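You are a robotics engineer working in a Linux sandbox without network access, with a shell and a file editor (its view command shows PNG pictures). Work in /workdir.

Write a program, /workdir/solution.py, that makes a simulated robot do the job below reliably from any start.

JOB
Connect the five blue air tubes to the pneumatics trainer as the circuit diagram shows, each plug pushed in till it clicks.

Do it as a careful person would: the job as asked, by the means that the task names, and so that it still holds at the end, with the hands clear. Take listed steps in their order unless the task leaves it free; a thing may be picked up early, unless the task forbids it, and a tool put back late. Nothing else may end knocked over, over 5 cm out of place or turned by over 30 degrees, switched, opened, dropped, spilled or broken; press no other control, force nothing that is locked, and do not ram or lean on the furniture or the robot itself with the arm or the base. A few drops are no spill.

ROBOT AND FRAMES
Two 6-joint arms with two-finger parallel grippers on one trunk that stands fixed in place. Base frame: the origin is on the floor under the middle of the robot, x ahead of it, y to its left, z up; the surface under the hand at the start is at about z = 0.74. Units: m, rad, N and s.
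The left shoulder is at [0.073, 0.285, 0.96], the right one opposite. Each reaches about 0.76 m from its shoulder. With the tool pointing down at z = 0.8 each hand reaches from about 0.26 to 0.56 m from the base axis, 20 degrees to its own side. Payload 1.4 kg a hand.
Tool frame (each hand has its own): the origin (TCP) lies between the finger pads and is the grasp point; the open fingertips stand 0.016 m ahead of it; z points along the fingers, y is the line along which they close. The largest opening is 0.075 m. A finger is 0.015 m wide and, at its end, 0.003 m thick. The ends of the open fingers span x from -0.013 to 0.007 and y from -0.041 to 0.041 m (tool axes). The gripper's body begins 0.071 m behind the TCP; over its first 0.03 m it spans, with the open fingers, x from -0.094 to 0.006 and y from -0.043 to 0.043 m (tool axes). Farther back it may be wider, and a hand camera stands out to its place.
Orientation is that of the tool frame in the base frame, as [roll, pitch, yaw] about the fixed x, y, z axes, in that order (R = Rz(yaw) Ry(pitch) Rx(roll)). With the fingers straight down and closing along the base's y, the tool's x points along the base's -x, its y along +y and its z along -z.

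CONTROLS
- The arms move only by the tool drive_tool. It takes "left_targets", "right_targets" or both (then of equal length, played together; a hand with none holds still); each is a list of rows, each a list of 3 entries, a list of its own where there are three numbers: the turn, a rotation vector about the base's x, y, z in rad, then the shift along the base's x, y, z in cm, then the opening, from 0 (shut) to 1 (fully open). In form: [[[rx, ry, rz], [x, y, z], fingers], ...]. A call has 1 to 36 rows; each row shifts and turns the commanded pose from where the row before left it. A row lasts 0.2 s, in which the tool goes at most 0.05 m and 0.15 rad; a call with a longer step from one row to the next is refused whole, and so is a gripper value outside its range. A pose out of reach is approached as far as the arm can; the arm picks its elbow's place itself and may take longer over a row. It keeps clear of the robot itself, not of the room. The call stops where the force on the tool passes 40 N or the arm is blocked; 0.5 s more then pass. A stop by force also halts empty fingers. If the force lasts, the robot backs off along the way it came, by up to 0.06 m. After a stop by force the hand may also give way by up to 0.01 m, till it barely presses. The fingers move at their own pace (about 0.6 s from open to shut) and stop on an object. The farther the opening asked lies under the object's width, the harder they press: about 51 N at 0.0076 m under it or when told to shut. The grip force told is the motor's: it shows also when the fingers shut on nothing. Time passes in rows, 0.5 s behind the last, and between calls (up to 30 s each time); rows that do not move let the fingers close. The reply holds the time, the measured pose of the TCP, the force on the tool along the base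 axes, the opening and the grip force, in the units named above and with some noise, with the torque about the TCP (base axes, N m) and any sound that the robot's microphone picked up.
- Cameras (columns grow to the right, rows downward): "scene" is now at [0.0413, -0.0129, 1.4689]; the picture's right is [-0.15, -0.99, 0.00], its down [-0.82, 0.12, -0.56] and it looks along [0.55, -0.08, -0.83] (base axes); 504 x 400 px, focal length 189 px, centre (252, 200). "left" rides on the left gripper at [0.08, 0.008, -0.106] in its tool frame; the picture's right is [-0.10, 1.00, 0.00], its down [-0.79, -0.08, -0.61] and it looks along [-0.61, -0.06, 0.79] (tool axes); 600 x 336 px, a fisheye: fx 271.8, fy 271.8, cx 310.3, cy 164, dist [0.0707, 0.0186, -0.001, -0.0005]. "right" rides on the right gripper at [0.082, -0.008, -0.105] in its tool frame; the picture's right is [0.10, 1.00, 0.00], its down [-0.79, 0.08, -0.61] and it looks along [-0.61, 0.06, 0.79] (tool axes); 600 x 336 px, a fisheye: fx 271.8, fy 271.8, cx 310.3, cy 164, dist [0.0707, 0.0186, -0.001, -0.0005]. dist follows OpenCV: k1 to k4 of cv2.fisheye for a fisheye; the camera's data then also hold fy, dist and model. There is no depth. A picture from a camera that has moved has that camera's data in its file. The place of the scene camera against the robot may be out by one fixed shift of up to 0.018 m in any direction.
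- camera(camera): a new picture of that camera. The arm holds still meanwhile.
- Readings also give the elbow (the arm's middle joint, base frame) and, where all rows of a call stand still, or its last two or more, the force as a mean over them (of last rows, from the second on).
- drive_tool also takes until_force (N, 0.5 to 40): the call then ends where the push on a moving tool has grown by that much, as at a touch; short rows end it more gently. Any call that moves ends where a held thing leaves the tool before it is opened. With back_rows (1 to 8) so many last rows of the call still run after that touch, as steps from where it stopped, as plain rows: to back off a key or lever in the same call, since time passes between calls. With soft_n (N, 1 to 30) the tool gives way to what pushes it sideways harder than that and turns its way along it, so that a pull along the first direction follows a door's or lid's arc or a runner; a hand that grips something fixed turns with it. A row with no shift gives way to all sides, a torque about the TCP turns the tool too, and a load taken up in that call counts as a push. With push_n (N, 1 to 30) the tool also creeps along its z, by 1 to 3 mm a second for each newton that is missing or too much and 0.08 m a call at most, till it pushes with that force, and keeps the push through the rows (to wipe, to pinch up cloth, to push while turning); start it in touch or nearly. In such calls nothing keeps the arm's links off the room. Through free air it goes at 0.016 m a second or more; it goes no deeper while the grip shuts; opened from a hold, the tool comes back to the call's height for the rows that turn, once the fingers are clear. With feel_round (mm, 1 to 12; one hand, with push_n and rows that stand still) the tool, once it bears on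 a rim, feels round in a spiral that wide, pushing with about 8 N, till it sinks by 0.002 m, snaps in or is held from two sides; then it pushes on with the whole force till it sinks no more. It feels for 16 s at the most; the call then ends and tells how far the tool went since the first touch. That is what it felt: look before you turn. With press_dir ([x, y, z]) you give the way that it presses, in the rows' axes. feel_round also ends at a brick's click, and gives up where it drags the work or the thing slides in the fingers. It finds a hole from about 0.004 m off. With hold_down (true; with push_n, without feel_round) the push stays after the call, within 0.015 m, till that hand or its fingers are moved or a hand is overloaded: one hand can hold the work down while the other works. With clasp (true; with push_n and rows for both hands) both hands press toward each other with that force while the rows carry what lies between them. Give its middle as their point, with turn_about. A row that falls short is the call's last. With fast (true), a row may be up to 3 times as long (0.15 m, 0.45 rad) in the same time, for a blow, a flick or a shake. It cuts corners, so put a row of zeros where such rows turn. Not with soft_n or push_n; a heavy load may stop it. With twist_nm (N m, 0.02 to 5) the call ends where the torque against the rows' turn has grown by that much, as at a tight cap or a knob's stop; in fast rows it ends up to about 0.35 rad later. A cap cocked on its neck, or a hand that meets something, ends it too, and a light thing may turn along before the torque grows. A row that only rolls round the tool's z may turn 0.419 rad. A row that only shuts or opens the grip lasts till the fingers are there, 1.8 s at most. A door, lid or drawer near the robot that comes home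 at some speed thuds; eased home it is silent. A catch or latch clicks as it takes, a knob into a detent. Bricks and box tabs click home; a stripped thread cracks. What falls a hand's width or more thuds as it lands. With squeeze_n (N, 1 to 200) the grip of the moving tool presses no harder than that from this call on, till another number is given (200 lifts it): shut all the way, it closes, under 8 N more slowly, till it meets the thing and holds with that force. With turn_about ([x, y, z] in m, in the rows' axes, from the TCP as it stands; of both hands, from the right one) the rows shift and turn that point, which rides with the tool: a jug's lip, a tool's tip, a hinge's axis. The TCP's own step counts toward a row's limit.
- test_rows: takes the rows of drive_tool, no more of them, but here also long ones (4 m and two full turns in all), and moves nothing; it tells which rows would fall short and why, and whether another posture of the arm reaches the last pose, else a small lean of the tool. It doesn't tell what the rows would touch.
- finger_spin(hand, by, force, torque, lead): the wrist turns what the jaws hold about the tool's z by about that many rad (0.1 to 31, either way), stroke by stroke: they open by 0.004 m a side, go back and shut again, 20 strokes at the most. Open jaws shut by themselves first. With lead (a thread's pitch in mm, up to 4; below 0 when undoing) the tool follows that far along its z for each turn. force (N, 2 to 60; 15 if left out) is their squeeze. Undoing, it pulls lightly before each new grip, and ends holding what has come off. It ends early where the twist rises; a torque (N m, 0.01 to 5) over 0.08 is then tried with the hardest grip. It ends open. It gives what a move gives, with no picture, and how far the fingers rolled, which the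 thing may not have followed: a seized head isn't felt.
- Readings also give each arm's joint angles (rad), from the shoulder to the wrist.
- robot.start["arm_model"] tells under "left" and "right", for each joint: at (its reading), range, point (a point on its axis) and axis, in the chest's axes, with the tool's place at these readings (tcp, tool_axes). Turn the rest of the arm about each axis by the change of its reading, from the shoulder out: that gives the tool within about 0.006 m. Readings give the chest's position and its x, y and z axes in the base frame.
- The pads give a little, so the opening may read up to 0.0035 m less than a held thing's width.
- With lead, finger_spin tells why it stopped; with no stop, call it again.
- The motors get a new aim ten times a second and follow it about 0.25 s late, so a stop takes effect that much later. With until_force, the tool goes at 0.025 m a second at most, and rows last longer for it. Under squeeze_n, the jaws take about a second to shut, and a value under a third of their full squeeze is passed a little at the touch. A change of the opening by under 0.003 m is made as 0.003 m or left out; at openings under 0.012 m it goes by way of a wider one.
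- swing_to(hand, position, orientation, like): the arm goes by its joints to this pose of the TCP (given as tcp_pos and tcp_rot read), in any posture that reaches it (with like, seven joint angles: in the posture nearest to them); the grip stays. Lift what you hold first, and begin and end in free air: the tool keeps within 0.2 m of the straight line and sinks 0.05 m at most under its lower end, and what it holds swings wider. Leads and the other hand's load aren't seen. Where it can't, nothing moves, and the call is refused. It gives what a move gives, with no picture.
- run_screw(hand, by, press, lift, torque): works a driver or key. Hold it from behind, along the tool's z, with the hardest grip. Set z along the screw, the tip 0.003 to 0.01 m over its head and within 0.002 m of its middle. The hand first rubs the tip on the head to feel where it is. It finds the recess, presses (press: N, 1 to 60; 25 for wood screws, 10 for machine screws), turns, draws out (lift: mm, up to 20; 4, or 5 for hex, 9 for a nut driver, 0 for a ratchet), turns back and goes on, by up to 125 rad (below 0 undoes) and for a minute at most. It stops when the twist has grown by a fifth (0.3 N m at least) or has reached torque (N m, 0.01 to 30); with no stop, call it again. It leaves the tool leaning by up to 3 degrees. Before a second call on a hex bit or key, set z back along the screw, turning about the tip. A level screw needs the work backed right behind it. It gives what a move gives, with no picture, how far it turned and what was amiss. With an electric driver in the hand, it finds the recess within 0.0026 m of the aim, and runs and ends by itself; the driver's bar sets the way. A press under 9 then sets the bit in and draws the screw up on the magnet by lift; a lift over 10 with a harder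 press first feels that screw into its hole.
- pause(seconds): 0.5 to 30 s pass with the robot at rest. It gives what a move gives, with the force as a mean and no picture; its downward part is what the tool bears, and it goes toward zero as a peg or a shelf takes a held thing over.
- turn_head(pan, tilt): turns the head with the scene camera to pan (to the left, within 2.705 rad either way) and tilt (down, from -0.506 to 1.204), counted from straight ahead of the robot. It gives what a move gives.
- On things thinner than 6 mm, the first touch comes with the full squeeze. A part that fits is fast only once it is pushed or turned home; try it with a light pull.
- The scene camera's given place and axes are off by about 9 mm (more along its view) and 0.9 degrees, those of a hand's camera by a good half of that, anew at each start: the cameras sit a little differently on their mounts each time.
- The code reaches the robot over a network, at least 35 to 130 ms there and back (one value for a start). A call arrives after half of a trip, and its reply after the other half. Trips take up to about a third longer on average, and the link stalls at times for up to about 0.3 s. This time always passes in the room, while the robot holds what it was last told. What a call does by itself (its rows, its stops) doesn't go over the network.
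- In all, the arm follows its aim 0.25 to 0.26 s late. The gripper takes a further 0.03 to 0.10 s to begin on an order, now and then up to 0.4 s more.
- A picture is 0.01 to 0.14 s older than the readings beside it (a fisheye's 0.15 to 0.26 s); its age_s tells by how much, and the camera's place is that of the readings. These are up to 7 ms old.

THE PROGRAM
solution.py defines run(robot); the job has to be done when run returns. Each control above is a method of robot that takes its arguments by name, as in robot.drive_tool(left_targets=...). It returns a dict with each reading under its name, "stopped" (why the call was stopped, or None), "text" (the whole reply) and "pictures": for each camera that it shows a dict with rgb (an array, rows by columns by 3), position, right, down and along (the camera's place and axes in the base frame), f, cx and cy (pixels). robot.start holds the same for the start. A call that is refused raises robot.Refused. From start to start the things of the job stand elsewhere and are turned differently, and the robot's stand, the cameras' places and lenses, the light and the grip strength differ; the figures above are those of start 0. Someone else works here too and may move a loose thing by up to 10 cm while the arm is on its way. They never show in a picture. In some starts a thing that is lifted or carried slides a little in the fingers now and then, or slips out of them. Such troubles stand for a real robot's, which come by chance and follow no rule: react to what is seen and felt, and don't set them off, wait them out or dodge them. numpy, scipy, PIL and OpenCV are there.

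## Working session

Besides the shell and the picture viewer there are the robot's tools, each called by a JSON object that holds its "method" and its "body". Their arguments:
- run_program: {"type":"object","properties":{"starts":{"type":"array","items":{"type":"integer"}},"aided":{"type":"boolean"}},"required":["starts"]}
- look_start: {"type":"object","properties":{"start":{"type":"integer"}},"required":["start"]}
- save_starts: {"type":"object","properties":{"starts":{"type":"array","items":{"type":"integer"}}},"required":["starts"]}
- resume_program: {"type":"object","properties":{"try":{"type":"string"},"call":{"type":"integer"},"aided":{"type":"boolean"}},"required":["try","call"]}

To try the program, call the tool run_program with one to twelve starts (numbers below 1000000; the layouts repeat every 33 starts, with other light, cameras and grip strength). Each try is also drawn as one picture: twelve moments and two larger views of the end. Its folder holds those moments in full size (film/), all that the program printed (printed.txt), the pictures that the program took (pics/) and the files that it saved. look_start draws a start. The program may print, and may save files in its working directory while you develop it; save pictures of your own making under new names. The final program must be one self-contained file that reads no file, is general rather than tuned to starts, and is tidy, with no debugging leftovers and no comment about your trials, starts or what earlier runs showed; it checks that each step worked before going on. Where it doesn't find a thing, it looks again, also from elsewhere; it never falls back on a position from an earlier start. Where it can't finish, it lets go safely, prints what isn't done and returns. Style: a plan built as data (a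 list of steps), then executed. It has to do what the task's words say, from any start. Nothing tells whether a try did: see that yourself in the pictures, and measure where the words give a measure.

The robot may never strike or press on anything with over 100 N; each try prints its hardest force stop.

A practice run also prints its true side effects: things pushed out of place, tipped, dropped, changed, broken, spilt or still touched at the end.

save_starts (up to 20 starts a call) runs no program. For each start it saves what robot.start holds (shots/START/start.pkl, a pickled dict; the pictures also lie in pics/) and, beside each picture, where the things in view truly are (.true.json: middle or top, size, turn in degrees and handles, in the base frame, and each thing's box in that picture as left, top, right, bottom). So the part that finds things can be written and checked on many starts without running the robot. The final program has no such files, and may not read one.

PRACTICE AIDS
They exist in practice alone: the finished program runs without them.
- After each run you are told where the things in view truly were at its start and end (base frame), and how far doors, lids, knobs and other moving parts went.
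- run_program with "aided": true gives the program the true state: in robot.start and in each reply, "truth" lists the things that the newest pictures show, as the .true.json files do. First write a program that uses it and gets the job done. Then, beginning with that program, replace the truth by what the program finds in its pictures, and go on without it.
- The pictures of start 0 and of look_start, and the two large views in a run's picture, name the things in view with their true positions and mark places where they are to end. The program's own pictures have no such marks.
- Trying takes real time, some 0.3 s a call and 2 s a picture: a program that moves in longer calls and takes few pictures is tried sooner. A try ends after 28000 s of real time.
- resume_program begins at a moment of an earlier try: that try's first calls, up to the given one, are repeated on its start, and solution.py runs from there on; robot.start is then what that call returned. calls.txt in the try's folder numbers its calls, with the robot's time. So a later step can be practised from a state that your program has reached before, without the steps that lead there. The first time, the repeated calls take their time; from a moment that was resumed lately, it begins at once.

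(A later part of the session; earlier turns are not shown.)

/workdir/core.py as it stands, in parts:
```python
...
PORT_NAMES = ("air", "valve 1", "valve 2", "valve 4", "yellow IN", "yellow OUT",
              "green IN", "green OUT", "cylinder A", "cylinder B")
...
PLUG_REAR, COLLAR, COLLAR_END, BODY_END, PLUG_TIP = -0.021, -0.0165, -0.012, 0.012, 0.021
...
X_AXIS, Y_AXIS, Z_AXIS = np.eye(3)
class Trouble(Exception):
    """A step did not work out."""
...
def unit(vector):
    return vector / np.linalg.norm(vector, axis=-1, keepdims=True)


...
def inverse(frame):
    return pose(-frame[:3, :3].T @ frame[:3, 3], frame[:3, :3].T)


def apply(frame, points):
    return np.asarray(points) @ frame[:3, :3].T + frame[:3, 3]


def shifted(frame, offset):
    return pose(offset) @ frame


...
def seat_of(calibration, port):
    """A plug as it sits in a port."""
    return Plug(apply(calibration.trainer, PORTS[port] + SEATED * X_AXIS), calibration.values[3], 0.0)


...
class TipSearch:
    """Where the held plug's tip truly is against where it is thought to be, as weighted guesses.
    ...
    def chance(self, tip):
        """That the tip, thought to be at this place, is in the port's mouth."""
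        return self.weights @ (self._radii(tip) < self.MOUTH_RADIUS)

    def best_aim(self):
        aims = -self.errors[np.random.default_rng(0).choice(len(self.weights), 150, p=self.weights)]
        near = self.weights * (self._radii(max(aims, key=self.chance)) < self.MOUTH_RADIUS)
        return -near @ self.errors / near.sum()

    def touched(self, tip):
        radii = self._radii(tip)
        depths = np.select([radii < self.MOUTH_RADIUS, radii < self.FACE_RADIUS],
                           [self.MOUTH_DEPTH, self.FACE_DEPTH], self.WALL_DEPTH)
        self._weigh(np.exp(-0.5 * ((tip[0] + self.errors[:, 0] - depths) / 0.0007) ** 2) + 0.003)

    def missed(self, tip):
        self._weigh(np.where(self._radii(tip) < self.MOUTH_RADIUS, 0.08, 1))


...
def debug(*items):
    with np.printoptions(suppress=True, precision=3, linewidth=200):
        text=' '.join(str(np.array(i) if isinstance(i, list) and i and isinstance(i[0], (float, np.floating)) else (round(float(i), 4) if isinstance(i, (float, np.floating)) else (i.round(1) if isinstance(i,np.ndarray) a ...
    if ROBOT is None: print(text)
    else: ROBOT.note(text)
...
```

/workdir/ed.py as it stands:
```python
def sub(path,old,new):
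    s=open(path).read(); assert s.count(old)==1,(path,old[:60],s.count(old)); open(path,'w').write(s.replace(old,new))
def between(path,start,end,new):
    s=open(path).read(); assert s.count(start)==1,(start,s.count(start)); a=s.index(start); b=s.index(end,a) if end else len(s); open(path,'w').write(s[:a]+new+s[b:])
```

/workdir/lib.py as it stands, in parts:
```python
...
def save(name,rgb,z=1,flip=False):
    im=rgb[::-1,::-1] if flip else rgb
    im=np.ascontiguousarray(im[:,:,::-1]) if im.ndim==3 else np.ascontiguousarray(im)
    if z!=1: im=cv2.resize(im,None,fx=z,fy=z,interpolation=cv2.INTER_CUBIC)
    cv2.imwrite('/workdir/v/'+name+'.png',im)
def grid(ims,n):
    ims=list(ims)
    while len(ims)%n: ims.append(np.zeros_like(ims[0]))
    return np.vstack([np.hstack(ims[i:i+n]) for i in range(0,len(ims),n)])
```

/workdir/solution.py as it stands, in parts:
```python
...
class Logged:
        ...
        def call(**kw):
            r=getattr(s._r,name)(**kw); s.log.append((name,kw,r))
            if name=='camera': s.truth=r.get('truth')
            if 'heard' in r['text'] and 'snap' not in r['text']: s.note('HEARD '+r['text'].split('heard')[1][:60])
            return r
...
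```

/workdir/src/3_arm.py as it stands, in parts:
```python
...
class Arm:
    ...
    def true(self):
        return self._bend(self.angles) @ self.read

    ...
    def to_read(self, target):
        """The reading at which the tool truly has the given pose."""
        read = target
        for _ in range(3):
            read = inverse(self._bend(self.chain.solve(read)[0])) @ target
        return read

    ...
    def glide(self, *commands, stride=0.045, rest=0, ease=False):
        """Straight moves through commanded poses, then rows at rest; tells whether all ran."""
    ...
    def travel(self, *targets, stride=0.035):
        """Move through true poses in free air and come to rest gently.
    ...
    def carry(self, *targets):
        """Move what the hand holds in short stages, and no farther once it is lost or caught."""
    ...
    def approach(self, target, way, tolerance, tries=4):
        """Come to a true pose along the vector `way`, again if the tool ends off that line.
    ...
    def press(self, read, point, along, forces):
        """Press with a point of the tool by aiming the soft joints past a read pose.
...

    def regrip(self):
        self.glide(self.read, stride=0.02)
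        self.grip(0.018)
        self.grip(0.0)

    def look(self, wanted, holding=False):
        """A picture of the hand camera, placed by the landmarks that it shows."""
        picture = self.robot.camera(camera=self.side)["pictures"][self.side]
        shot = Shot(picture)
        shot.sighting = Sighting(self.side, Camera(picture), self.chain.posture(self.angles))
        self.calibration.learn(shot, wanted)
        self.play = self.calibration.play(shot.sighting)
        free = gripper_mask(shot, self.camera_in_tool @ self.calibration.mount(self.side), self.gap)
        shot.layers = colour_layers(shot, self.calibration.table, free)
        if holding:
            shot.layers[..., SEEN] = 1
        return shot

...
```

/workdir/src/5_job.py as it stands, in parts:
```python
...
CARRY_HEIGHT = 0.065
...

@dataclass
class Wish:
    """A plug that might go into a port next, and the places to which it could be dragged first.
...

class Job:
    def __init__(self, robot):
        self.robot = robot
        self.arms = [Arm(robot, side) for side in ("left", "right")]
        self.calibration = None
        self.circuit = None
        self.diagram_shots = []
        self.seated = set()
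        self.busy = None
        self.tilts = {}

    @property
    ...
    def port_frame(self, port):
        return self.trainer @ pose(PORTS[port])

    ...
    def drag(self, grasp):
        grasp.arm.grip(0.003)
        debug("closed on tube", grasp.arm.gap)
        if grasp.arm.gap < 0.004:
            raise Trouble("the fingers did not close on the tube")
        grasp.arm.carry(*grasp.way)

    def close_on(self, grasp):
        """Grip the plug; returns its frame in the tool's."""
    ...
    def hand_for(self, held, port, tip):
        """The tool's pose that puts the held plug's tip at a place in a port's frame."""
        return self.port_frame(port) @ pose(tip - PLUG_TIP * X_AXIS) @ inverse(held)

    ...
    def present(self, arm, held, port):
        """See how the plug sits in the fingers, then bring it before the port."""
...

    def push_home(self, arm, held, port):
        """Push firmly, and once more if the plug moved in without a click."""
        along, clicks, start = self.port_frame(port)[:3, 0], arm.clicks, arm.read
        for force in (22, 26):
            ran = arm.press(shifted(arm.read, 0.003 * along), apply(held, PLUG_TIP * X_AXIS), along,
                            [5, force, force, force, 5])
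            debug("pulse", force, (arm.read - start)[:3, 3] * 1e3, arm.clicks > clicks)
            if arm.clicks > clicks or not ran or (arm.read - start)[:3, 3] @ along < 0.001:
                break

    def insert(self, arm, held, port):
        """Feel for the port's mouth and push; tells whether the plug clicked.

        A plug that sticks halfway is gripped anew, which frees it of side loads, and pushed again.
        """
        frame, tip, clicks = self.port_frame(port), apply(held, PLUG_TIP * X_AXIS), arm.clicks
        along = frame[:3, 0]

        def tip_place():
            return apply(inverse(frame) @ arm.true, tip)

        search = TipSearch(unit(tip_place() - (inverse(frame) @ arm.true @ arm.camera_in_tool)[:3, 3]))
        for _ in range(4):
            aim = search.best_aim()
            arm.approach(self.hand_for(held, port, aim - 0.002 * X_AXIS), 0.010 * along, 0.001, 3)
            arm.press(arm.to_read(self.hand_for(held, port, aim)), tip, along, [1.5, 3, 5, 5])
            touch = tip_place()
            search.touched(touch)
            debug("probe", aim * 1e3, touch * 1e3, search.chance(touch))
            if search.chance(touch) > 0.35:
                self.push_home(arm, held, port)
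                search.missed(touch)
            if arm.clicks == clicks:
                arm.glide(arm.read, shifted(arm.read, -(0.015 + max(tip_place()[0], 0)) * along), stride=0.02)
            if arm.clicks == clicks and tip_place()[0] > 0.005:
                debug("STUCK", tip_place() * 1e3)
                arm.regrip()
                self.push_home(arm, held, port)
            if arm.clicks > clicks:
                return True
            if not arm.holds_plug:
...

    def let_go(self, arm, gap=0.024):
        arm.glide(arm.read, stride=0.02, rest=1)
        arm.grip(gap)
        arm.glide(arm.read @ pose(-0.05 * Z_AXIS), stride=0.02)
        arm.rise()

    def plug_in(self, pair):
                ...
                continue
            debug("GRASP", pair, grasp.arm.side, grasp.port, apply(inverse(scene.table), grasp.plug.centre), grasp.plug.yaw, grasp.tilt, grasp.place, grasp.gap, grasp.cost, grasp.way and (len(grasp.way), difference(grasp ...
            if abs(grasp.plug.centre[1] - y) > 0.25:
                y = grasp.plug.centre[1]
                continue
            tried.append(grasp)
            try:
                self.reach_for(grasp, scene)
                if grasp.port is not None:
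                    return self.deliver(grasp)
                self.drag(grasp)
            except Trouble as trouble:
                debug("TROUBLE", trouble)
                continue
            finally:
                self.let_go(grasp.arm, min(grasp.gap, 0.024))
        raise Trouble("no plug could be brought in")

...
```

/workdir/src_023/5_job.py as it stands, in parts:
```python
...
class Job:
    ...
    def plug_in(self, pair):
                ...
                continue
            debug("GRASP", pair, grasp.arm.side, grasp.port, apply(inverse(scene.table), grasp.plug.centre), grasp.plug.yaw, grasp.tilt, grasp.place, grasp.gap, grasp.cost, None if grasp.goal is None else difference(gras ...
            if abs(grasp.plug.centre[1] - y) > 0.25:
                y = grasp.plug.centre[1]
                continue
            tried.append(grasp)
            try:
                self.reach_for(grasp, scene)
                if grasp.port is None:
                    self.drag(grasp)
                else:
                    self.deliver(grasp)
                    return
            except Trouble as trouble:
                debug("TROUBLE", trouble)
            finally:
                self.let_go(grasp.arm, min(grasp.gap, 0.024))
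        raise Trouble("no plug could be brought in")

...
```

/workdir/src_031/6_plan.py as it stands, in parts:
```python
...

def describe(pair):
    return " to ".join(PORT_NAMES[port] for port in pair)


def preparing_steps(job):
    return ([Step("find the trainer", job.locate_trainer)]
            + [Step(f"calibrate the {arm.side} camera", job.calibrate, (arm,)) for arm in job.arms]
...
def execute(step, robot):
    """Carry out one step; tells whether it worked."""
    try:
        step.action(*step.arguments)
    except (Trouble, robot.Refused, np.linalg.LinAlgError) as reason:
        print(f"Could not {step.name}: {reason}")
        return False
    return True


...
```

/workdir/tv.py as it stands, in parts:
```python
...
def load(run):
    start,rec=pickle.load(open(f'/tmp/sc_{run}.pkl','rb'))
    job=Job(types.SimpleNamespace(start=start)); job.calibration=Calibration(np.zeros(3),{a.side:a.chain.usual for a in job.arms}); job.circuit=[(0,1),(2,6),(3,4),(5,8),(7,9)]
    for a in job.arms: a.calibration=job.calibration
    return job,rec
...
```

```bash
cd /workdir && export OMP_NUM_THREADS=1 OPENBLAS_NUM_THREADS=1 && python3 - <<'E'
from ed import *
p='src/3_arm.py'
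between(p,"    def regrip(self):","    def look(self, wanted","")
p='src/5_job.py'
between(p,"    def push_home(self","    def let_go(self",'''    def push_home(self, arm, held, port):
        """Push firmly, and once more if the plug moved in without a click; tells whether it clicked."""
        along, clicks, start = self.port_frame(port)[:3, 0], arm.clicks, arm.read
        for force in (22, 26):
            ran = arm.press(shifted(arm.read, 0.003 * along), apply(held, PLUG_TIP * X_AXIS), along,
                            [5, force, force, force, 5])
            debug("pulse", force, (arm.read - start)[:3, 3] * 1e3, arm.clicks > clicks)
            if arm.clicks > clicks or not ran or (arm.read - start)[:3, 3] @ along < 0.001:
                break
        return arm.clicks > clicks

    def insert(self, arm, held, port):
        """Feel for the port's mouth and push; tells whether the plug clicked."""
        frame, tip, clicks = self.port_frame(port), apply(held, PLUG_TIP * X_AXIS), arm.clicks
        along = frame[:3, 0]

        def tip_place():
            return apply(inverse(frame) @ arm.true, tip)

        search = TipSearch(unit(tip_place() - (inverse(frame) @ arm.true @ arm.camera_in_tool)[:3, 3]))
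        for _ in range(4):
            aim = search.best_aim()
            arm.approach(self.hand_for(held, port, aim - 0.002 * X_AXIS), 0.010 * along, 0.001, 3)
            arm.press(arm.to_read(self.hand_for(held, port, aim)), tip, along, [1.5, 3, 5, 5])
            touch = tip_place()
            search.touched(touch)
            debug("probe", aim * 1e3, touch * 1e3, search.chance(touch))
            if search.chance(touch) > 0.35:
                self.push_home(arm, held, port)
                search.missed(touch)
            if arm.clicks == clicks:
                arm.glide(arm.read, shifted(arm.read, -(0.015 + max(tip_place()[0], 0)) * along), stride=0.02)
            if arm.clicks > clicks:
                return True
            if not arm.holds_plug:
                raise Trouble("the plug has slipped")
            if touch[0] > 2 * TipSearch.WALL_DEPTH:
                break
            arm.travel(self.hand_for(held, port, aim - 0.012 * X_AXIS))
        return False

    def deliver(self, grasp):
        """Take the plug to its port and push it home; if that fails it is laid back where it was."""
        arm, port, table = grasp.arm, grasp.port, self.calibration.table
        held = self.close_on(grasp)
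        stands_in_port = np.linalg.norm(grasp.plug.centre - seat_of(self.calibration, port).centre) < 0.008
        if stands_in_port and self.push_home(arm, held, port):
            return
        x, _, height = apply(inverse(table), grasp.plug.centre)
        raised = shifted(arm.true, 0.015 * Z_AXIS if height < 0.035 else -0.025 * grasp.plug.axis)
        lifted = shifted(arm.true, [min(-0.05 - x, 0), 0, max(CARRY_HEIGHT - height, 0.02)])
        try:
            arm.carry(raised, lifted)
            for _ in range(3):
                held = self.present(arm, held, port)
                if self.insert(arm, held, port):
                    return
            raise Trouble(f"the plug does not go into {PORT_NAMES[port]}")
        except Trouble:
            if arm.gap > 0.002:
                back = shifted(arm.read, min(-0.06 - apply(inverse(table), arm.true[:3, 3])[0], 0) * X_AXIS)
                arm.glide(back, arm.to_read(lifted), arm.to_read(shifted(raised, -0.01 * Z_AXIS)), stride=0.02)
            raise

''')
sub(p,'''            if touch[0] > 2 * TipSearch.WALL_DEPTH:
                break
''','')
sub(p,'''                if grasp.port is not None:
                    return self.deliver(grasp)
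                self.drag(grasp)
''','''                if grasp.port is None:
                    self.drag(grasp)
                else:
                    self.deliver(grasp)
                    self.seated.add(grasp.port)
                    return
''')
E
python3 mkstate.py 031_start111 79 && ./build.sh dev_log.py dev_resume.py dev_x1.py
```

```text
calls 80
376196 set()
```

{"method": "resume_program", "body": {"try": "031_start111", "call": 79, "aided": true}}

```text
start 111: the program ran to its end; ended at 181 s after 59 calls; force stops 0; side effects: none; picture: runs/034_start111/film.png
truly, at the start (base frame, m): blue air tube middle [0.405, 0.331, 0.744]; tube plug middle [0.518, 0.314, 0.746], turned -120.0 degrees; tube plug middle [0.476, 0.242, 0.746], turned -120.0 degrees; blue air tube middle [0.397, 0.036, 0.744]; tube plug middle [0.499, 0.09, 0.746], turned -83.0 degrees; tube plug middle [0.506, 0.005, 0.746], turned -83.0 degrees; blue air tube middle [0.408, -0.007, 0.745]; tube plug middle [0.513, 0.035, 0.746], turned -90.0 degrees; tube plug middle [0.514, -0.036, 0.746], turned -82.0 degrees; blue air tube middle [0.333, -0.188, 0.744]; tube plug middle [0.414, -0.108, 0.746], turned -67.0 degrees; tube plug middle [0.447, -0.185, 0.746], turned -67.0 degrees; blue air tube middle [0.362, -0.361, 0.744]; tube plug middle [0.455, -0.295, 0.746], turned -76.0 degrees; tube plug middle [0.475, -0.376, 0.746], turned -76.0 degrees; teal t-shirt middle [0.448, -0.791, 0.77], its own corners (two of the hem, then the upper outer ends) [[0.37, -0.77, 0.742], [0.437, -0.819, 0.744], [0.436, -0.876, 0.741], [0.393, -0.701, 0.741]], the middle of its top edge [0.546, -0.815, 0.749], 17% lying open
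truly, at the end (base frame, m): blue air tube middle [0.424, 0.265, 0.768]; tube plug middle [0.529, 0.305, 0.785], turned -90.0 degrees; tube plug middle [0.529, 0.225, 0.785], turned -90.0 degrees; blue air tube middle [0.397, 0.036, 0.744]; tube plug middle [0.499, 0.09, 0.746], turned -83.0 degrees; tube plug middle [0.506, 0.005, 0.746], turned -83.0 degrees; blue air tube middle [0.408, -0.007, 0.745]; tube plug middle [0.513, 0.035, 0.746], turned -90.0 degrees; tube plug middle [0.514, -0.036, 0.746], turned -82.0 degrees; blue air tube middle [0.333, -0.188, 0.744]; tube plug middle [0.414, -0.108, 0.746], turned -67.0 degrees; tube plug middle [0.447, -0.185, 0.746], turned -67.0 degrees; blue air tube middle [0.362, -0.361, 0.744]; tube plug middle [0.455, -0.295, 0.746], turned -76.0 degrees; tube plug middle [0.475, -0.376, 0.746], turned -76.0 degrees
calls 60 {0, 1}
```

```bash
cd /workdir && grep -v -E "approach|lag" runs/034_start111/notes.txt | head -9 | cut -c1-150; awk '$1>=60 && $1<=95' runs/031_start106/notes.txt | grep -v lag | cut -c1-150 | tail -8; grep -c "" runs/031_start106/notes.txt; for r in runs/03[012]_start* runs/029_start*; do grep -H -E "HEARD|no longer|slipped|CAME OUT|SEAT" $r/notes.txt; done | cut -c1-150 | head
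```

```text
8 options [('l', 0, 0.304, 0.0), ('l', 1, 0.192, 0.1), ('l', 0, 0.088, 5.0), ('l', 0, 0.034, 6.1), ('l', 1, 0.004, 6.6)]
8 GRASP [0, 1] left 0 [-0.014 -0.001  0.046] -0.0293 0.45 -0.01 0.03 0.0032 None
10 refit [ 0.7  0.6 -2.6] 0.6355 [0.674 0.688 0.997] [-0.9 -0.8 -3.3 -1.  -1.3  1. ]
13 at grasp [-0.9 -0.3  0.9 -0.9 -0.9 -1.7]
14 closed 0.0104 [ 0.4  0.2  0.9 -0.8 -0.9 -1.7]
15 pulse 22 [3.5 0.4 0.9] True
27 certainty 38.1799
27 partner ok [ -30.2 -111.7  -36.9] -17.0634
27 options [('l', 1, 0.192, 0.0)]
84 partner ok [ -2.2  72.8 -37.5] -4.6664
84 options [('l', 0, 0.248, 0.0)]
84 GRASP [1, 0] left 0 [-0.016 -0.007  0.006] -0.0814 0.45 -0.01 0.03 0.0 None
86 refit [ 0.684  0.268 -0.578] 0.5389 [0.544 0.684 0.999] [-1.9  0.3 -2.   0.2 -0.9  0. ]
88   approach [-2.  -0.5 -2.6]
89 at grasp [ -1.3   1.3   9.5  -0.1 -11.7  10.5]
90 closed 0.0 [  0.8   6.7  13.3  -0.9 -12.1  34.5]
90 TROUBLE the fingers did not close on the plug
273
```

```bash
cd /workdir && export OMP_NUM_THREADS=1 && python3 - <<'E'
import pickle,glob,numpy as np
for f in sorted(glob.glob('runs/029_*/log.pkl')+glob.glob('runs/03[012]_*/log.pkl')):
    log,_=pickle.load(open(f,'rb')); prev=None; out=[]; near=np.zeros(0)
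    hands=[]
    for i,(n,k,r) in enumerate(log):
        if 'left_tcp_pos' in r: hands+= [r['left_tcp_pos'],r['right_tcp_pos']]
        T=np.array([t['centre'] for t in r.get('truth') or [] if t['name']=='tube plug']).reshape(-1,3)
        if len(T)!=10: continue
        if prev is not None:
            d=np.linalg.norm(T-prev[1],axis=1); H=np.array(hands).reshape(-1,3)
            if d.max()>0.015 and (len(H)==0 or H[:,2].min()>0.86): out.append((prev[0],i,np.nonzero(d>0.015)[0].tolist(),round(d.max(),3)))
        prev=(i,T); hands=hands[-2:]
    if out: print(f[5:-8],out)
E
```

```text
030_start52 [(394, 395, [6, 7], np.float64(0.038)), (395, 396, [6, 7], np.float64(0.034)), (396, 397, [6, 7], np.float64(0.033)), (397, 398, [6, 7], np.float64(0.032)), (398, 399, [6, 7], np.float64(0.032)), (399, 400, [6, 7], np.float64(0.044)), (400, 401, [6, 7], np.float64(0.278)), (401, 402, [6, 7], np.float64(0.049)), (402, 403, [6, 7], np.float64(0.032)), (403, 404, [6, 7], np.float64(0.039)), (404, 405, [6, 7], np.float64(0.036)), (405, 406, [6, 7], np.float64(0.031)), (406, 407, [6, 7], np.float64(0.03)), (407, 408, [7], np.float64(0.032)), (408, 409, [6, 7], np.float64(0.03)), (409, 410, [6, 7], np.float64(0.033)), (410, 411, [7], np.float64(0.033)), (411, 412, [7], np.float64(0.031))]
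```

```bash
cd /workdir && export OMP_NUM_THREADS=1 OPENBLAS_NUM_THREADS=1 && python3 - <<'E'
from ed import *
p='src/6_plan.py'
sub(p,'''def describe(pair):
    return " to ".join(PORT_NAMES[port] for port in pair)


''','')
sub(p,"robot.Refused, np.linalg.LinAlgError)","robot.Refused, ValueError)")
p='src/5_job.py'
sub(p,'''@dataclass
class Wish:''','''def describe(pair):
    return " to ".join(PORT_NAMES[port] for port in sorted(pair))


@dataclass
class Wish:''')
sub(p,'''                debug("TROUBLE", trouble)
                continue
''','''                debug("TROUBLE", trouble)
                print(f"While connecting {describe(pair)}: {trouble}")
''')
sub(p,'''class Job:
''','''class Job:
    """What is known of the trainer and the tubes, and the actions that the plan's steps call."""

''')
E
cat > final.py <<'E'
"""build the clean solution.py"""
import glob,re,ast
s=''.join(open(f).read().strip('\n')+'\n\n\n' for f in sorted(glob.glob('src/[0-6]_*.py')))
s='\n'.join(l for l in s.split('\n') if 'debug' not in l).rstrip('\n')+'\n'
open('solution.py','w').write(s); t=ast.parse(s)
for i,l in enumerate(s.split('\n'),1):
    if len(l)>120 or l!=l.rstrip(): print('line',i,len(l))
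names=re.findall(r'\w+',s)
for n in ast.walk(t):
    if isinstance(n,(ast.FunctionDef,ast.ClassDef)) and names.count(n.name)<2 and not n.name.startswith('__'): print('unused',n.name)
    if isinstance(n,ast.Name) and isinstance(n.ctx,ast.Store) and n.id.isupper() and names.count(n.id)<2: print('unused',n.id)
    if isinstance(n,ast.FunctionDef):
        st={m.id for m in ast.walk(n) if isinstance(m,ast.Name) and isinstance(m.ctx,ast.Store)}|{a.arg for a in n.args.args}
        ld={m.id for m in ast.walk(n) if isinstance(m,ast.Name) and isinstance(m.ctx,ast.Load)}
        if st-ld-{'_','self'}: print('unused in',n.name,st-ld-{'_','self'})
print(len(s.split('\n')),'lines; open/pickle/truth:',re.findall(r'open\(|pickle|truth|import \w+',s))
E
python3 final.py; grep -n "#" solution.py | grep -v -- "# ----" ; python3 -c "import solution"
```

```text
unused run
1802 lines; open/pickle/truth: ['import itertools', 'import dataclass', 'import cv2', 'import numpy']
19:# The trainer's frame: origin in the mouth of the air port, x into the ports, z up.
28:# The diagram repeats the row of ports, smaller, on a board that leans back.
33:# A plug along its axis, from its middle toward its tip.
651:# Spots on a plug's colour edges: place along the axis, radius, angle from the side
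652:# that faces the camera, the edge's outward direction (sideways, forward), colour inside.
```

{"method": "run_program", "body": {"starts": [1000,1004,1008,1012,1016,1020,1024,1028,1032]}}

```text
start 1000: the program ran to its end; ended at 743 s after 598 calls; force stops 0; side effects: none; picture: runs/035_start1000/film.png
truly, at the start (base frame, m): blue air tube middle [0.401, 0.287, 0.744]; tube plug middle [0.515, 0.29, 0.746], turned -110.0 degrees; tube plug middle [0.487, 0.211, 0.746], turned -110.0 degrees; blue air tube middle [0.389, -0.003, 0.744]; tube plug middle [0.461, 0.086, 0.746], turned -61.0 degrees; tube plug middle [0.502, 0.013, 0.746], turned -60.0 degrees; blue air tube middle [0.384, -0.116, 0.744]; tube plug middle [0.49, -0.08, 0.746], turned -90.0 degrees; tube plug middle [0.49, -0.164, 0.746], turned -90.0 degrees; blue air tube middle [0.301, -0.196, 0.744]; tube plug middle [0.412, -0.168, 0.746], turned -98.0 degrees; tube plug middle [0.401, -0.252, 0.746], turned -98.0 degrees; blue air tube middle [0.396, -0.323, 0.744]; tube plug middle [0.503, -0.283, 0.746], turned -91.0 degrees; tube plug middle [0.501, -0.367, 0.746], turned -91.0 degrees; circuit diagram middle [0.713, -0.138, 0.873], turned -90.0 degrees
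truly, at the end (base frame, m): blue air tube middle [0.424, 0.165, 0.766]; tube plug middle [0.529, 0.205, 0.784], turned -90.0 degrees; tube plug middle [0.529, 0.125, 0.784], turned -90.0 degrees; blue air tube middle [0.426, 0.007, 0.761]; tube plug middle [0.528, 0.035, 0.784], turned -92.0 degrees; tube plug middle [0.528, -0.037, 0.784], turned -91.0 degrees; blue air tube middle [0.443, -0.163, 0.768]; tube plug middle [0.529, -0.083, 0.785], turned -89.0 degrees; tube plug middle [0.528, -0.268, 0.784], turned -91.0 degrees; blue air tube middle [0.483, -0.015, 0.78]; tube plug middle [0.528, 0.078, 0.786], turned -83.0 degrees; tube plug middle [0.527, -0.15, 0.785], turned -99.0 degrees; blue air tube middle [0.431, -0.294, 0.771]; tube plug middle [0.528, -0.198, 0.784], turned -89.0 degrees; tube plug middle [0.528, -0.391, 0.785], turned -93.0 degrees
All five tubes are connected.

start 1004: the program ran to its end; ended at 710 s after 564 calls; force stops 0; side effects: none; picture: runs/035_start1004/film.png
truly, at the start (base frame, m): blue air tube middle [0.347, 0.296, 0.744]; tube plug middle [0.42, 0.384, 0.746], turned -62.0 degrees; tube plug middle [0.46, 0.31, 0.746], turned -62.0 degrees; blue air tube middle [0.296, 0.106, 0.746]; tube plug middle [0.409, 0.134, 0.747], turned -97.0 degrees; tube plug middle [0.394, 0.044, 0.746], turned -101.0 degrees; blue air tube middle [0.398, 0.157, 0.744]; tube plug middle [0.512, 0.167, 0.746], turned -107.0 degrees; tube plug middle [0.488, 0.087, 0.746], turned -106.0 degrees; blue air tube middle [0.286, -0.039, 0.743]; tube plug middle [0.4, -0.033, 0.746], turned -109.0 degrees; tube plug middle [0.373, -0.112, 0.746], turned -108.0 degrees; blue air tube middle [0.413, -0.188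, 0.744]; tube plug middle [0.473, -0.09, 0.746], turned -53.0 degrees; tube plug middle [0.523, -0.157, 0.746], turned -53.0 degrees; teal t-shirt middle [0.448, -0.741, 0.77], its own corners (two of the hem, then the upper outer ends) [[0.37, -0.72, 0.742], [0.437, -0.769, 0.744], [0.436, -0.826, 0.741], [0.393, -0.651, 0.741]], the middle of its top edge [0.546, -0.765, 0.749], 17% lying open
truly, at the end (base frame, m): blue air tube middle [0.424, 0.315, 0.767]; tube plug middle [0.529, 0.355, 0.785], turned -90.0 degrees; tube plug middle [0.529, 0.275, 0.785], turned -90.0 degrees; blue air tube middle [0.437, 0.112, 0.771]; tube plug middle [0.529, 0.229, 0.785], turned -87.0 degrees; tube plug middle [0.529, -0.002, 0.785], turned -92.0 degrees; blue air tube middle [0.425, 0.148, 0.764]; tube plug middle [0.529, 0.185, 0.784], turned -90.0 degrees; tube plug middle [0.529, 0.112, 0.785], turned -90.0 degrees; blue air tube middle [0.442, -0.014, 0.773]; tube plug middle [0.529, 0.067, 0.784], turned -90.0 degrees; tube plug middle [0.528, -0.118, 0.784], turned -91.0 degrees; blue air tube middle [0.431, -0.144, 0.773]; tube plug middle [0.529, -0.048, 0.785], turned -90.0 degrees; tube plug middle [0.528, -0.242, 0.785], turned -92.0 degrees; teal t-shirt middle [0.448, -0.741, 0.77], its own corners (two of the hem, then the upper outer ends) [[0.37, -0.72, 0.742], [0.437, -0.769, 0.744], [0.436, -0.826, 0.741], [0.393, -0.651, 0.741]], the middle of its top edge [0.546, -0.765, 0.749], 17% lying open
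While connecting green OUT to cylinder B: the tube is caught
All five tubes are connected.

start 1008: the program ran to its end; ended at 574 s after 456 calls; force stops 0; side effects: none; picture: runs/035_start1008/film.png
truly, at the start (base frame, m): blue air tube middle [0.258, 0.247, 0.743]; tube plug middle [0.36, 0.299, 0.746], turned -84.0 degrees; tube plug middle [0.368, 0.216, 0.746], turned -84.0 degrees; blue air tube middle [0.332, 0.042, 0.744]; tube plug middle [0.434, 0.088, 0.746], turned -88.0 degrees; tube plug middle [0.442, 0.008, 0.746], turned -87.0 degrees; blue air tube middle [0.381, -0.06, 0.744]; tube plug middle [0.497, -0.071, 0.746], turned -119.0 degrees; tube plug middle [0.448, -0.158, 0.746], turned -124.0 degrees; blue air tube middle [0.379, -0.167, 0.746]; tube plug middle [0.466, -0.084, 0.747], turned -68.0 degrees; tube plug middle [0.496, -0.198, 0.746], turned -83.0 degrees; blue air tube middle [0.313, -0.316, 0.744]; tube plug middle [0.421, -0.28, 0.746], turned -93.0 degrees; tube plug middle [0.417, -0.364, 0.746], turned -93.0 degrees
truly, at the end (base frame, m): blue air tube middle [0.424, 0.266, 0.766]; tube plug middle [0.529, 0.305, 0.785], turned -90.0 degrees; tube plug middle [0.529, 0.225, 0.784], turned -90.0 degrees; blue air tube middle [0.425, 0.1, 0.764]; tube plug middle [0.529, 0.135, 0.785], turned -90.0 degrees; tube plug middle [0.529, 0.063, 0.785], turned -91.0 degrees; blue air tube middle [0.438, 0.062, 0.769]; tube plug middle [0.529, 0.179, 0.785], turned -89.0 degrees; tube plug middle [0.529, -0.052, 0.785], turned -92.0 degrees; blue air tube middle [0.431, -0.075, 0.768]; tube plug middle [0.529, 0.017, 0.785], turned -89.0 degrees; tube plug middle [0.529, -0.168, 0.784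], turned -90.0 degrees; blue air tube middle [0.431, -0.195, 0.77]; tube plug middle [0.529, -0.098, 0.785], turned -89.0 degrees; tube plug middle [0.529, -0.292, 0.785], turned -90.0 degrees
All five tubes are connected.

start 1012: the program ran to its end; ended at 618 s after 496 calls; force stops 0; side effects: none; picture: runs/035_start1012/film.png
truly, at the start (base frame, m): blue air tube middle [0.31, 0.282, 0.744]; tube plug middle [0.418, 0.317, 0.746], turned -94.0 degrees; tube plug middle [0.413, 0.233, 0.746], turned -94.0 degrees; blue air tube middle [0.275, 0.104, 0.746]; tube plug middle [0.389, 0.11, 0.746], turned -108.0 degrees; tube plug middle [0.362, 0.032, 0.747], turned -108.0 degrees; blue air tube middle [0.333, 0.048, 0.744]; tube plug middle [0.447, 0.065, 0.746], turned -103.0 degrees; tube plug middle [0.427, -0.016, 0.746], turned -102.0 degrees; blue air tube middle [0.319, -0.163, 0.744]; tube plug middle [0.433, -0.171, 0.746], turned -115.0 degrees; tube plug middle [0.397, -0.247, 0.746], turned -115.0 degrees; blue air tube middle [0.253, -0.302, 0.744]; tube plug middle [0.367, -0.293, 0.746], turned -107.0 degrees; tube plug middle [0.342, -0.373, 0.746], turned -107.0 degrees; circuit diagram middle [0.653, -0.087, 0.873], turned -92.0 degrees
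truly, at the end (base frame, m): blue air tube middle [0.374, 0.214, 0.767]; tube plug middle [0.479, 0.255, 0.785], turned -91.0 degrees; tube plug middle [0.479, 0.175, 0.785], turned -90.0 degrees; blue air tube middle [0.375, 0.048, 0.764]; tube plug middle [0.479, 0.085, 0.784], turned -90.0 degrees; tube plug middle [0.478, 0.013, 0.785], turned -91.0 degrees; blue air tube middle [0.388, 0.013, 0.769]; tube plug middle [0.478, 0.129, 0.784], turned -88.0 degrees; tube plug middle [0.479, -0.102, 0.785], turned -92.0 degrees; blue air tube middle [0.38, -0.125, 0.769]; tube plug middle [0.479, -0.033, 0.785], turned -88.0 degrees; tube plug middle [0.478, -0.218, 0.784], turned -91.0 degrees; blue air tube middle [0.381, -0.244, 0.77]; tube plug middle [0.479, -0.148, 0.785], turned -89.0 degrees; tube plug middle [0.478, -0.342, 0.785], turned -91.0 degrees
All five tubes are connected.

start 1016: the program ran to its end; ended at 632 s after 490 calls; force stops 0; side effects: none; picture: runs/035_start1016/film.png
truly, at the start (base frame, m): blue air tube middle [0.29, 0.173, 0.744]; tube plug middle [0.398, 0.211, 0.746], turned -92.0 degrees; tube plug middle [0.395, 0.127, 0.746], turned -92.0 degrees; blue air tube middle [0.241, -0.032, 0.743]; tube plug middle [0.316, 0.054, 0.746], turned -63.0 degrees; tube plug middle [0.354, -0.021, 0.746], turned -63.0 degrees; blue air tube middle [0.334, -0.169, 0.747]; tube plug middle [0.412, -0.086, 0.746], turned -68.0 degrees; tube plug middle [0.444, -0.164, 0.746], turned -67.0 degrees; blue air tube middle [0.252, -0.173, 0.745]; tube plug middle [0.369, -0.184, 0.746], turned -116.0 degrees; tube plug middle [0.324, -0.261, 0.747], turned -118.0 degrees; blue air tube middle [0.324,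 -0.278, 0.744]; tube plug middle [0.437, -0.261, 0.746], turned -103.0 degrees; tube plug middle [0.418, -0.343, 0.746], turned -103.0 degrees; circuit diagram middle [0.661, -0.077, 0.873], turned -94.0 degrees
truly, at the end (base frame, m): blue air tube middle [0.374, 0.165, 0.765]; tube plug middle [0.479, 0.205, 0.784], turned -90.0 degrees; tube plug middle [0.479, 0.125, 0.784], turned -90.0 degrees; blue air tube middle [0.375, -0.002, 0.764]; tube plug middle [0.479, 0.035, 0.784], turned -90.0 degrees; tube plug middle [0.479, -0.038, 0.784], turned -90.0 degrees; blue air tube middle [0.387, -0.037, 0.772]; tube plug middle [0.479, 0.079, 0.785], turned -87.0 degrees; tube plug middle [0.478, -0.152, 0.785], turned -92.0 degrees; blue air tube middle [0.38, -0.175, 0.769]; tube plug middle [0.479, -0.083, 0.785], turned -89.0 degrees; tube plug middle [0.479, -0.268, 0.785], turned -91.0 degrees; blue air tube middle [0.381, -0.295, 0.773]; tube plug middle [0.479, -0.198, 0.785], turned -89.0 degrees; tube plug middle [0.478, -0.392, 0.785], turned -91.0 degrees
All five tubes are connected.

start 1020: the program ran to its end; ended at 559 s after 449 calls; force stops 0; side effects: none; picture: runs/035_start1020/film.png
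truly, at the start (base frame, m): blue air tube middle [0.404, 0.299, 0.744]; tube plug middle [0.513, 0.333, 0.746], turned -94.0 degrees; tube plug middle [0.507, 0.249, 0.746], turned -94.0 degrees; blue air tube middle [0.361, 0.112, 0.748]; tube plug middle [0.446, 0.182, 0.747], turned -70.0 degrees; tube plug middle [0.468, 0.134, 0.747], turned -58.0 degrees; blue air tube middle [0.416, 0.123, 0.744]; tube plug middle [0.525, 0.155, 0.746], turned -97.0 degrees; tube plug middle [0.519, 0.07, 0.746], turned -96.0 degrees; blue air tube middle [0.344, -0.124, 0.744]; tube plug middle [0.458, -0.12, 0.746], turned -109.0 degrees; tube plug middle [0.43, -0.199, 0.746], turned -109.0 degrees; blue air tube middle [0.295, -0.311, 0.744]; tube plug middle [0.369, -0.224, 0.746], turned -62.0 degrees; tube plug middle [0.409, -0.298, 0.746], turned -62.0 degrees; teal t-shirt middle [0.448, -0.791, 0.77], its own corners (two of the hem, then the upper outer ends) [[0.37, -0.77, 0.742], [0.437, -0.819, 0.744], [0.436, -0.876, 0.741], [0.393, -0.701, 0.741]], the middle of its top edge [0.546, -0.815, 0.749], 17% lying open
truly, at the end (base frame, m): blue air tube middle [0.425, 0.264, 0.765]; tube plug middle [0.529, 0.305, 0.784], turned -90.0 degrees; tube plug middle [0.529, 0.225, 0.784], turned -90.0 degrees; blue air tube middle [0.437, 0.064, 0.77]; tube plug middle [0.529, 0.179, 0.785], turned -88.0 degrees; tube plug middle [0.528, -0.052, 0.785], turned -93.0 degrees; blue air tube middle [0.424, 0.103, 0.768]; tube plug middle [0.529, 0.135, 0.785], turned -91.0 degrees; tube plug middle [0.528, 0.063, 0.785], turned -93.0 degrees; blue air tube middle [0.43, -0.074, 0.769]; tube plug middle [0.529, 0.017, 0.785], turned -89.0 degrees; tube plug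 middle [0.528, -0.168, 0.784], turned -91.0 degrees; blue air tube middle [0.431, -0.194, 0.768]; tube plug middle [0.529, -0.098, 0.784], turned -89.0 degrees; tube plug middle [0.528, -0.292, 0.784], turned -91.0 degrees
All five tubes are connected.

start 1024: the program ran to its end; ended at 613 s after 465 calls; force stops 0; side effects: none; picture: runs/035_start1024/film.png
truly, at the start (base frame, m): blue air tube middle [0.287, 0.289, 0.744]; tube plug middle [0.39, 0.338, 0.746], turned -87.0 degrees; tube plug middle [0.395, 0.254, 0.746], turned -87.0 degrees; blue air tube middle [0.278, 0.154, 0.744]; tube plug middle [0.377, 0.211, 0.746], turned -82.0 degrees; tube plug middle [0.389, 0.128, 0.746], turned -82.0 degrees; blue air tube middle [0.293, -0.016, 0.744]; tube plug middle [0.401, 0.023, 0.746], turned -92.0 degrees; tube plug middle [0.398, -0.061, 0.746], turned -92.0 degrees; blue air tube middle [0.245, -0.122, 0.743]; tube plug middle [0.358, -0.101, 0.746], turned -101.0 degrees; tube plug middle [0.342, -0.184, 0.746], turned -101.0 degrees; blue air tube middle [0.337, -0.275, 0.744]; tube plug middle [0.447, -0.244, 0.746], turned -96.0 degrees; tube plug middle [0.439, -0.327, 0.746], turned -96.0 degrees; circuit diagram middle [0.653, 0.039, 0.873], turned -88.0 degrees
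truly, at the end (base frame, m): blue air tube middle [0.374, 0.264, 0.767]; tube plug middle [0.479, 0.305, 0.784], turned -90.0 degrees; tube plug middle [0.479, 0.225, 0.785], turned -90.0 degrees; blue air tube middle [0.375, 0.097, 0.764]; tube plug middle [0.479, 0.135, 0.784], turned -90.0 degrees; tube plug middle [0.479, 0.062, 0.785], turned -90.0 degrees; blue air tube middle [0.387, 0.063, 0.772]; tube plug middle [0.479, 0.179, 0.785], turned -87.0 degrees; tube plug middle [0.479, -0.052, 0.785], turned -92.0 degrees; blue air tube middle [0.38, -0.074, 0.769]; tube plug middle [0.479, 0.017, 0.784], turned -88.0 degrees; tube plug middle [0.478, -0.168, 0.784], turned -91.0 degrees; blue air tube middle [0.381, -0.194, 0.768]; tube plug middle [0.478, -0.098, 0.784], turned -88.0 degrees; tube plug middle [0.478, -0.292, 0.784], turned -91.0 degrees
All five tubes are connected.

start 1028: the program ran to its end; ended at 616 s after 467 calls; force stops 0; side effects: none; picture: runs/035_start1028/film.png
truly, at the start (base frame, m): blue air tube middle [0.315, 0.283, 0.744]; tube plug middle [0.42, 0.328, 0.746], turned -88.0 degrees; tube plug middle [0.422, 0.244, 0.746], turned -88.0 degrees; blue air tube middle [0.32, 0.161, 0.744]; tube plug middle [0.429, 0.192, 0.746], turned -96.0 degrees; tube plug middle [0.421, 0.108, 0.746], turned -96.0 degrees; blue air tube middle [0.369, -0.045, 0.744]; tube plug middle [0.46, 0.024, 0.746], turned -75.0 degrees; tube plug middle [0.483, -0.057, 0.746], turned -75.0 degrees; blue air tube middle [0.257, -0.083, 0.744]; tube plug middle [0.359, -0.053, 0.747], turned -93.0 degrees; tube plug middle [0.363, -0.087, 0.751], turned -72.0 degrees; blue air tube middle [0.254, -0.145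, 0.743]; tube plug middle [0.364, -0.163, 0.746], turned -121.0 degrees; tube plug middle [0.332, -0.227, 0.746], turned -115.0 degrees
truly, at the end (base frame, m): blue air tube middle [0.424, 0.264, 0.766]; tube plug middle [0.529, 0.305, 0.784], turned -90.0 degrees; tube plug middle [0.529, 0.225, 0.784], turned -90.0 degrees; blue air tube middle [0.425, 0.099, 0.763]; tube plug middle [0.529, 0.135, 0.784], turned -90.0 degrees; tube plug middle [0.529, 0.062, 0.784], turned -89.0 degrees; blue air tube middle [0.437, 0.064, 0.769]; tube plug middle [0.528, 0.179, 0.784], turned -87.0 degrees; tube plug middle [0.529, -0.052, 0.785], turned -92.0 degrees; blue air tube middle [0.431, -0.076, 0.767]; tube plug middle [0.529, 0.017, 0.785], turned -89.0 degrees; tube plug middle [0.529, -0.168, 0.785], turned -91.0 degrees; blue air tube middle [0.431, -0.194, 0.769]; tube plug middle [0.529, -0.098, 0.785], turned -89.0 degrees; tube plug middle [0.528, -0.292, 0.784], turned -91.0 degrees
All five tubes are connected.

start 1032: the program ran to its end; ended at 580 s after 438 calls; force stops 0; side effects: none; picture: runs/035_start1032/film.png
truly, at the start (base frame, m): blue air tube middle [0.314, 0.141, 0.746]; tube plug middle [0.405, 0.208, 0.746], turned -76.0 degrees; tube plug middle [0.428, 0.129, 0.746], turned -74.0 degrees; blue air tube middle [0.383, 0.108, 0.744]; tube plug middle [0.493, 0.13, 0.746], turned -101.0 degrees; tube plug middle [0.481, 0.047, 0.746], turned -101.0 degrees; blue air tube middle [0.343, -0.06, 0.744]; tube plug middle [0.42, 0.024, 0.746], turned -64.0 degrees; tube plug middle [0.457, -0.051, 0.746], turned -64.0 degrees; blue air tube middle [0.347, -0.177, 0.744]; tube plug middle [0.462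, -0.177, 0.746], turned -112.0 degrees; tube plug middle [0.43, -0.255, 0.746], turned -112.0 degrees; blue air tube middle [0.371, -0.407, 0.744]; tube plug middle [0.452, -0.327, 0.746], turned -67.0 degrees; tube plug middle [0.485, -0.404, 0.746], turned -67.0 degrees
truly, at the end (base frame, m): blue air tube middle [0.424, 0.216, 0.767]; tube plug middle [0.529, 0.255, 0.785], turned -91.0 degrees; tube plug middle [0.529, 0.175, 0.784], turned -90.0 degrees; blue air tube middle [0.425, 0.051, 0.766]; tube plug middle [0.529, 0.085, 0.785], turned -91.0 degrees; tube plug middle [0.529, 0.013, 0.785], turned -91.0 degrees; blue air tube middle [0.438, 0.012, 0.77]; tube plug middle [0.529, 0.129, 0.785], turned -89.0 degrees; tube plug middle [0.529, -0.102, 0.785], turned -92.0 degrees; blue air tube middle [0.43, -0.125, 0.769]; tube plug middle [0.529, -0.033, 0.785], turned -89.0 degrees; tube plug middle [0.528, -0.218, 0.785], turned -91.0 degrees; blue air tube middle [0.431, -0.244, 0.77]; tube plug middle [0.529, -0.148, 0.785], turned -89.0 degrees; tube plug middle [0.529, -0.342, 0.785], turned -90.0 degrees
All five tubes are connected.
```

View /workdir/runs/035_start1000/film.png

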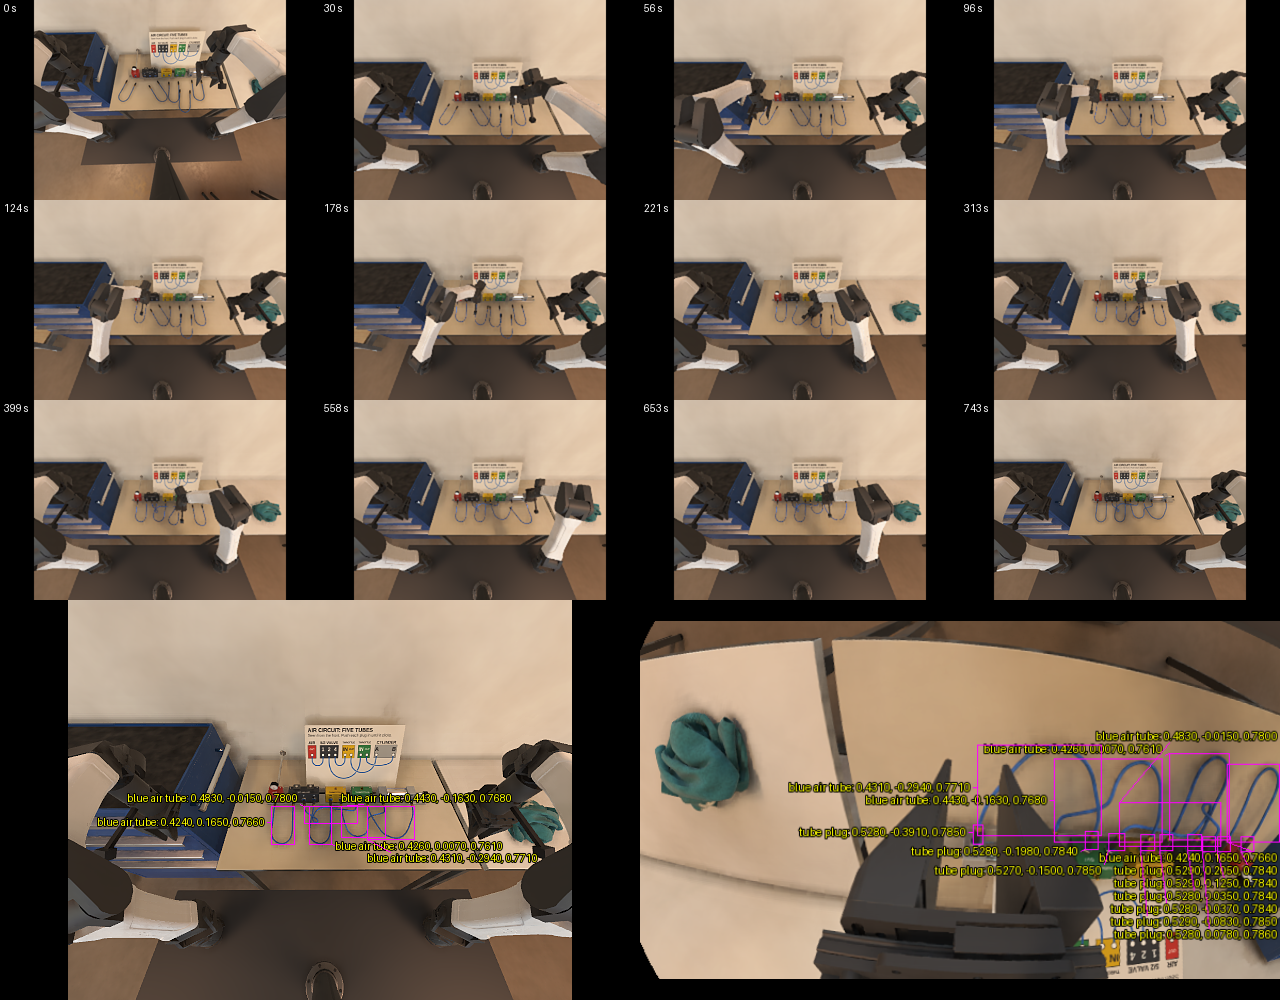

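```bash
cd /workdir && cp solution.py solution_035.py && cp -r src src_035 && ls runs/035_start1000 runs/035_start1000/film && ls runs/035_start1000/pics | tail -4 && grep -c snap runs/035_start1000/calls.txt; tail -3 runs/035_start1000/calls.txt | cut -c1-200
```

```text
runs/035_start1000:
calls.txt
film
film.png
pics
printed.txt
solution.py

runs/035_start1000/film:
00_0s.png
01_30s.png
02_56s.png
03_96s.png
04_124s.png
05_178s.png
06_221s.png
07_313s.png
08_399s.png
09_558s.png
10_653s.png
11_743s.png
644_left.json
644_left.png
646_left.json
646_left.png
0
596 738.3 s camera
597 742.0 s drive_tool
598 743.4 s drive_tool
```

```bash
cd /workdir && python3 - <<'E'
import glob,cv2,lib,numpy as np
f=sorted(glob.glob('runs/035_start1000/pics/*_left.png'))[-4:]
lib.save('a',lib.grid([np.ascontiguousarray(cv2.imread(x)[::-1,::-1,::-1]) for x in (f[0],f[3])],2),1.4)
E
```

```text
(no output)
```

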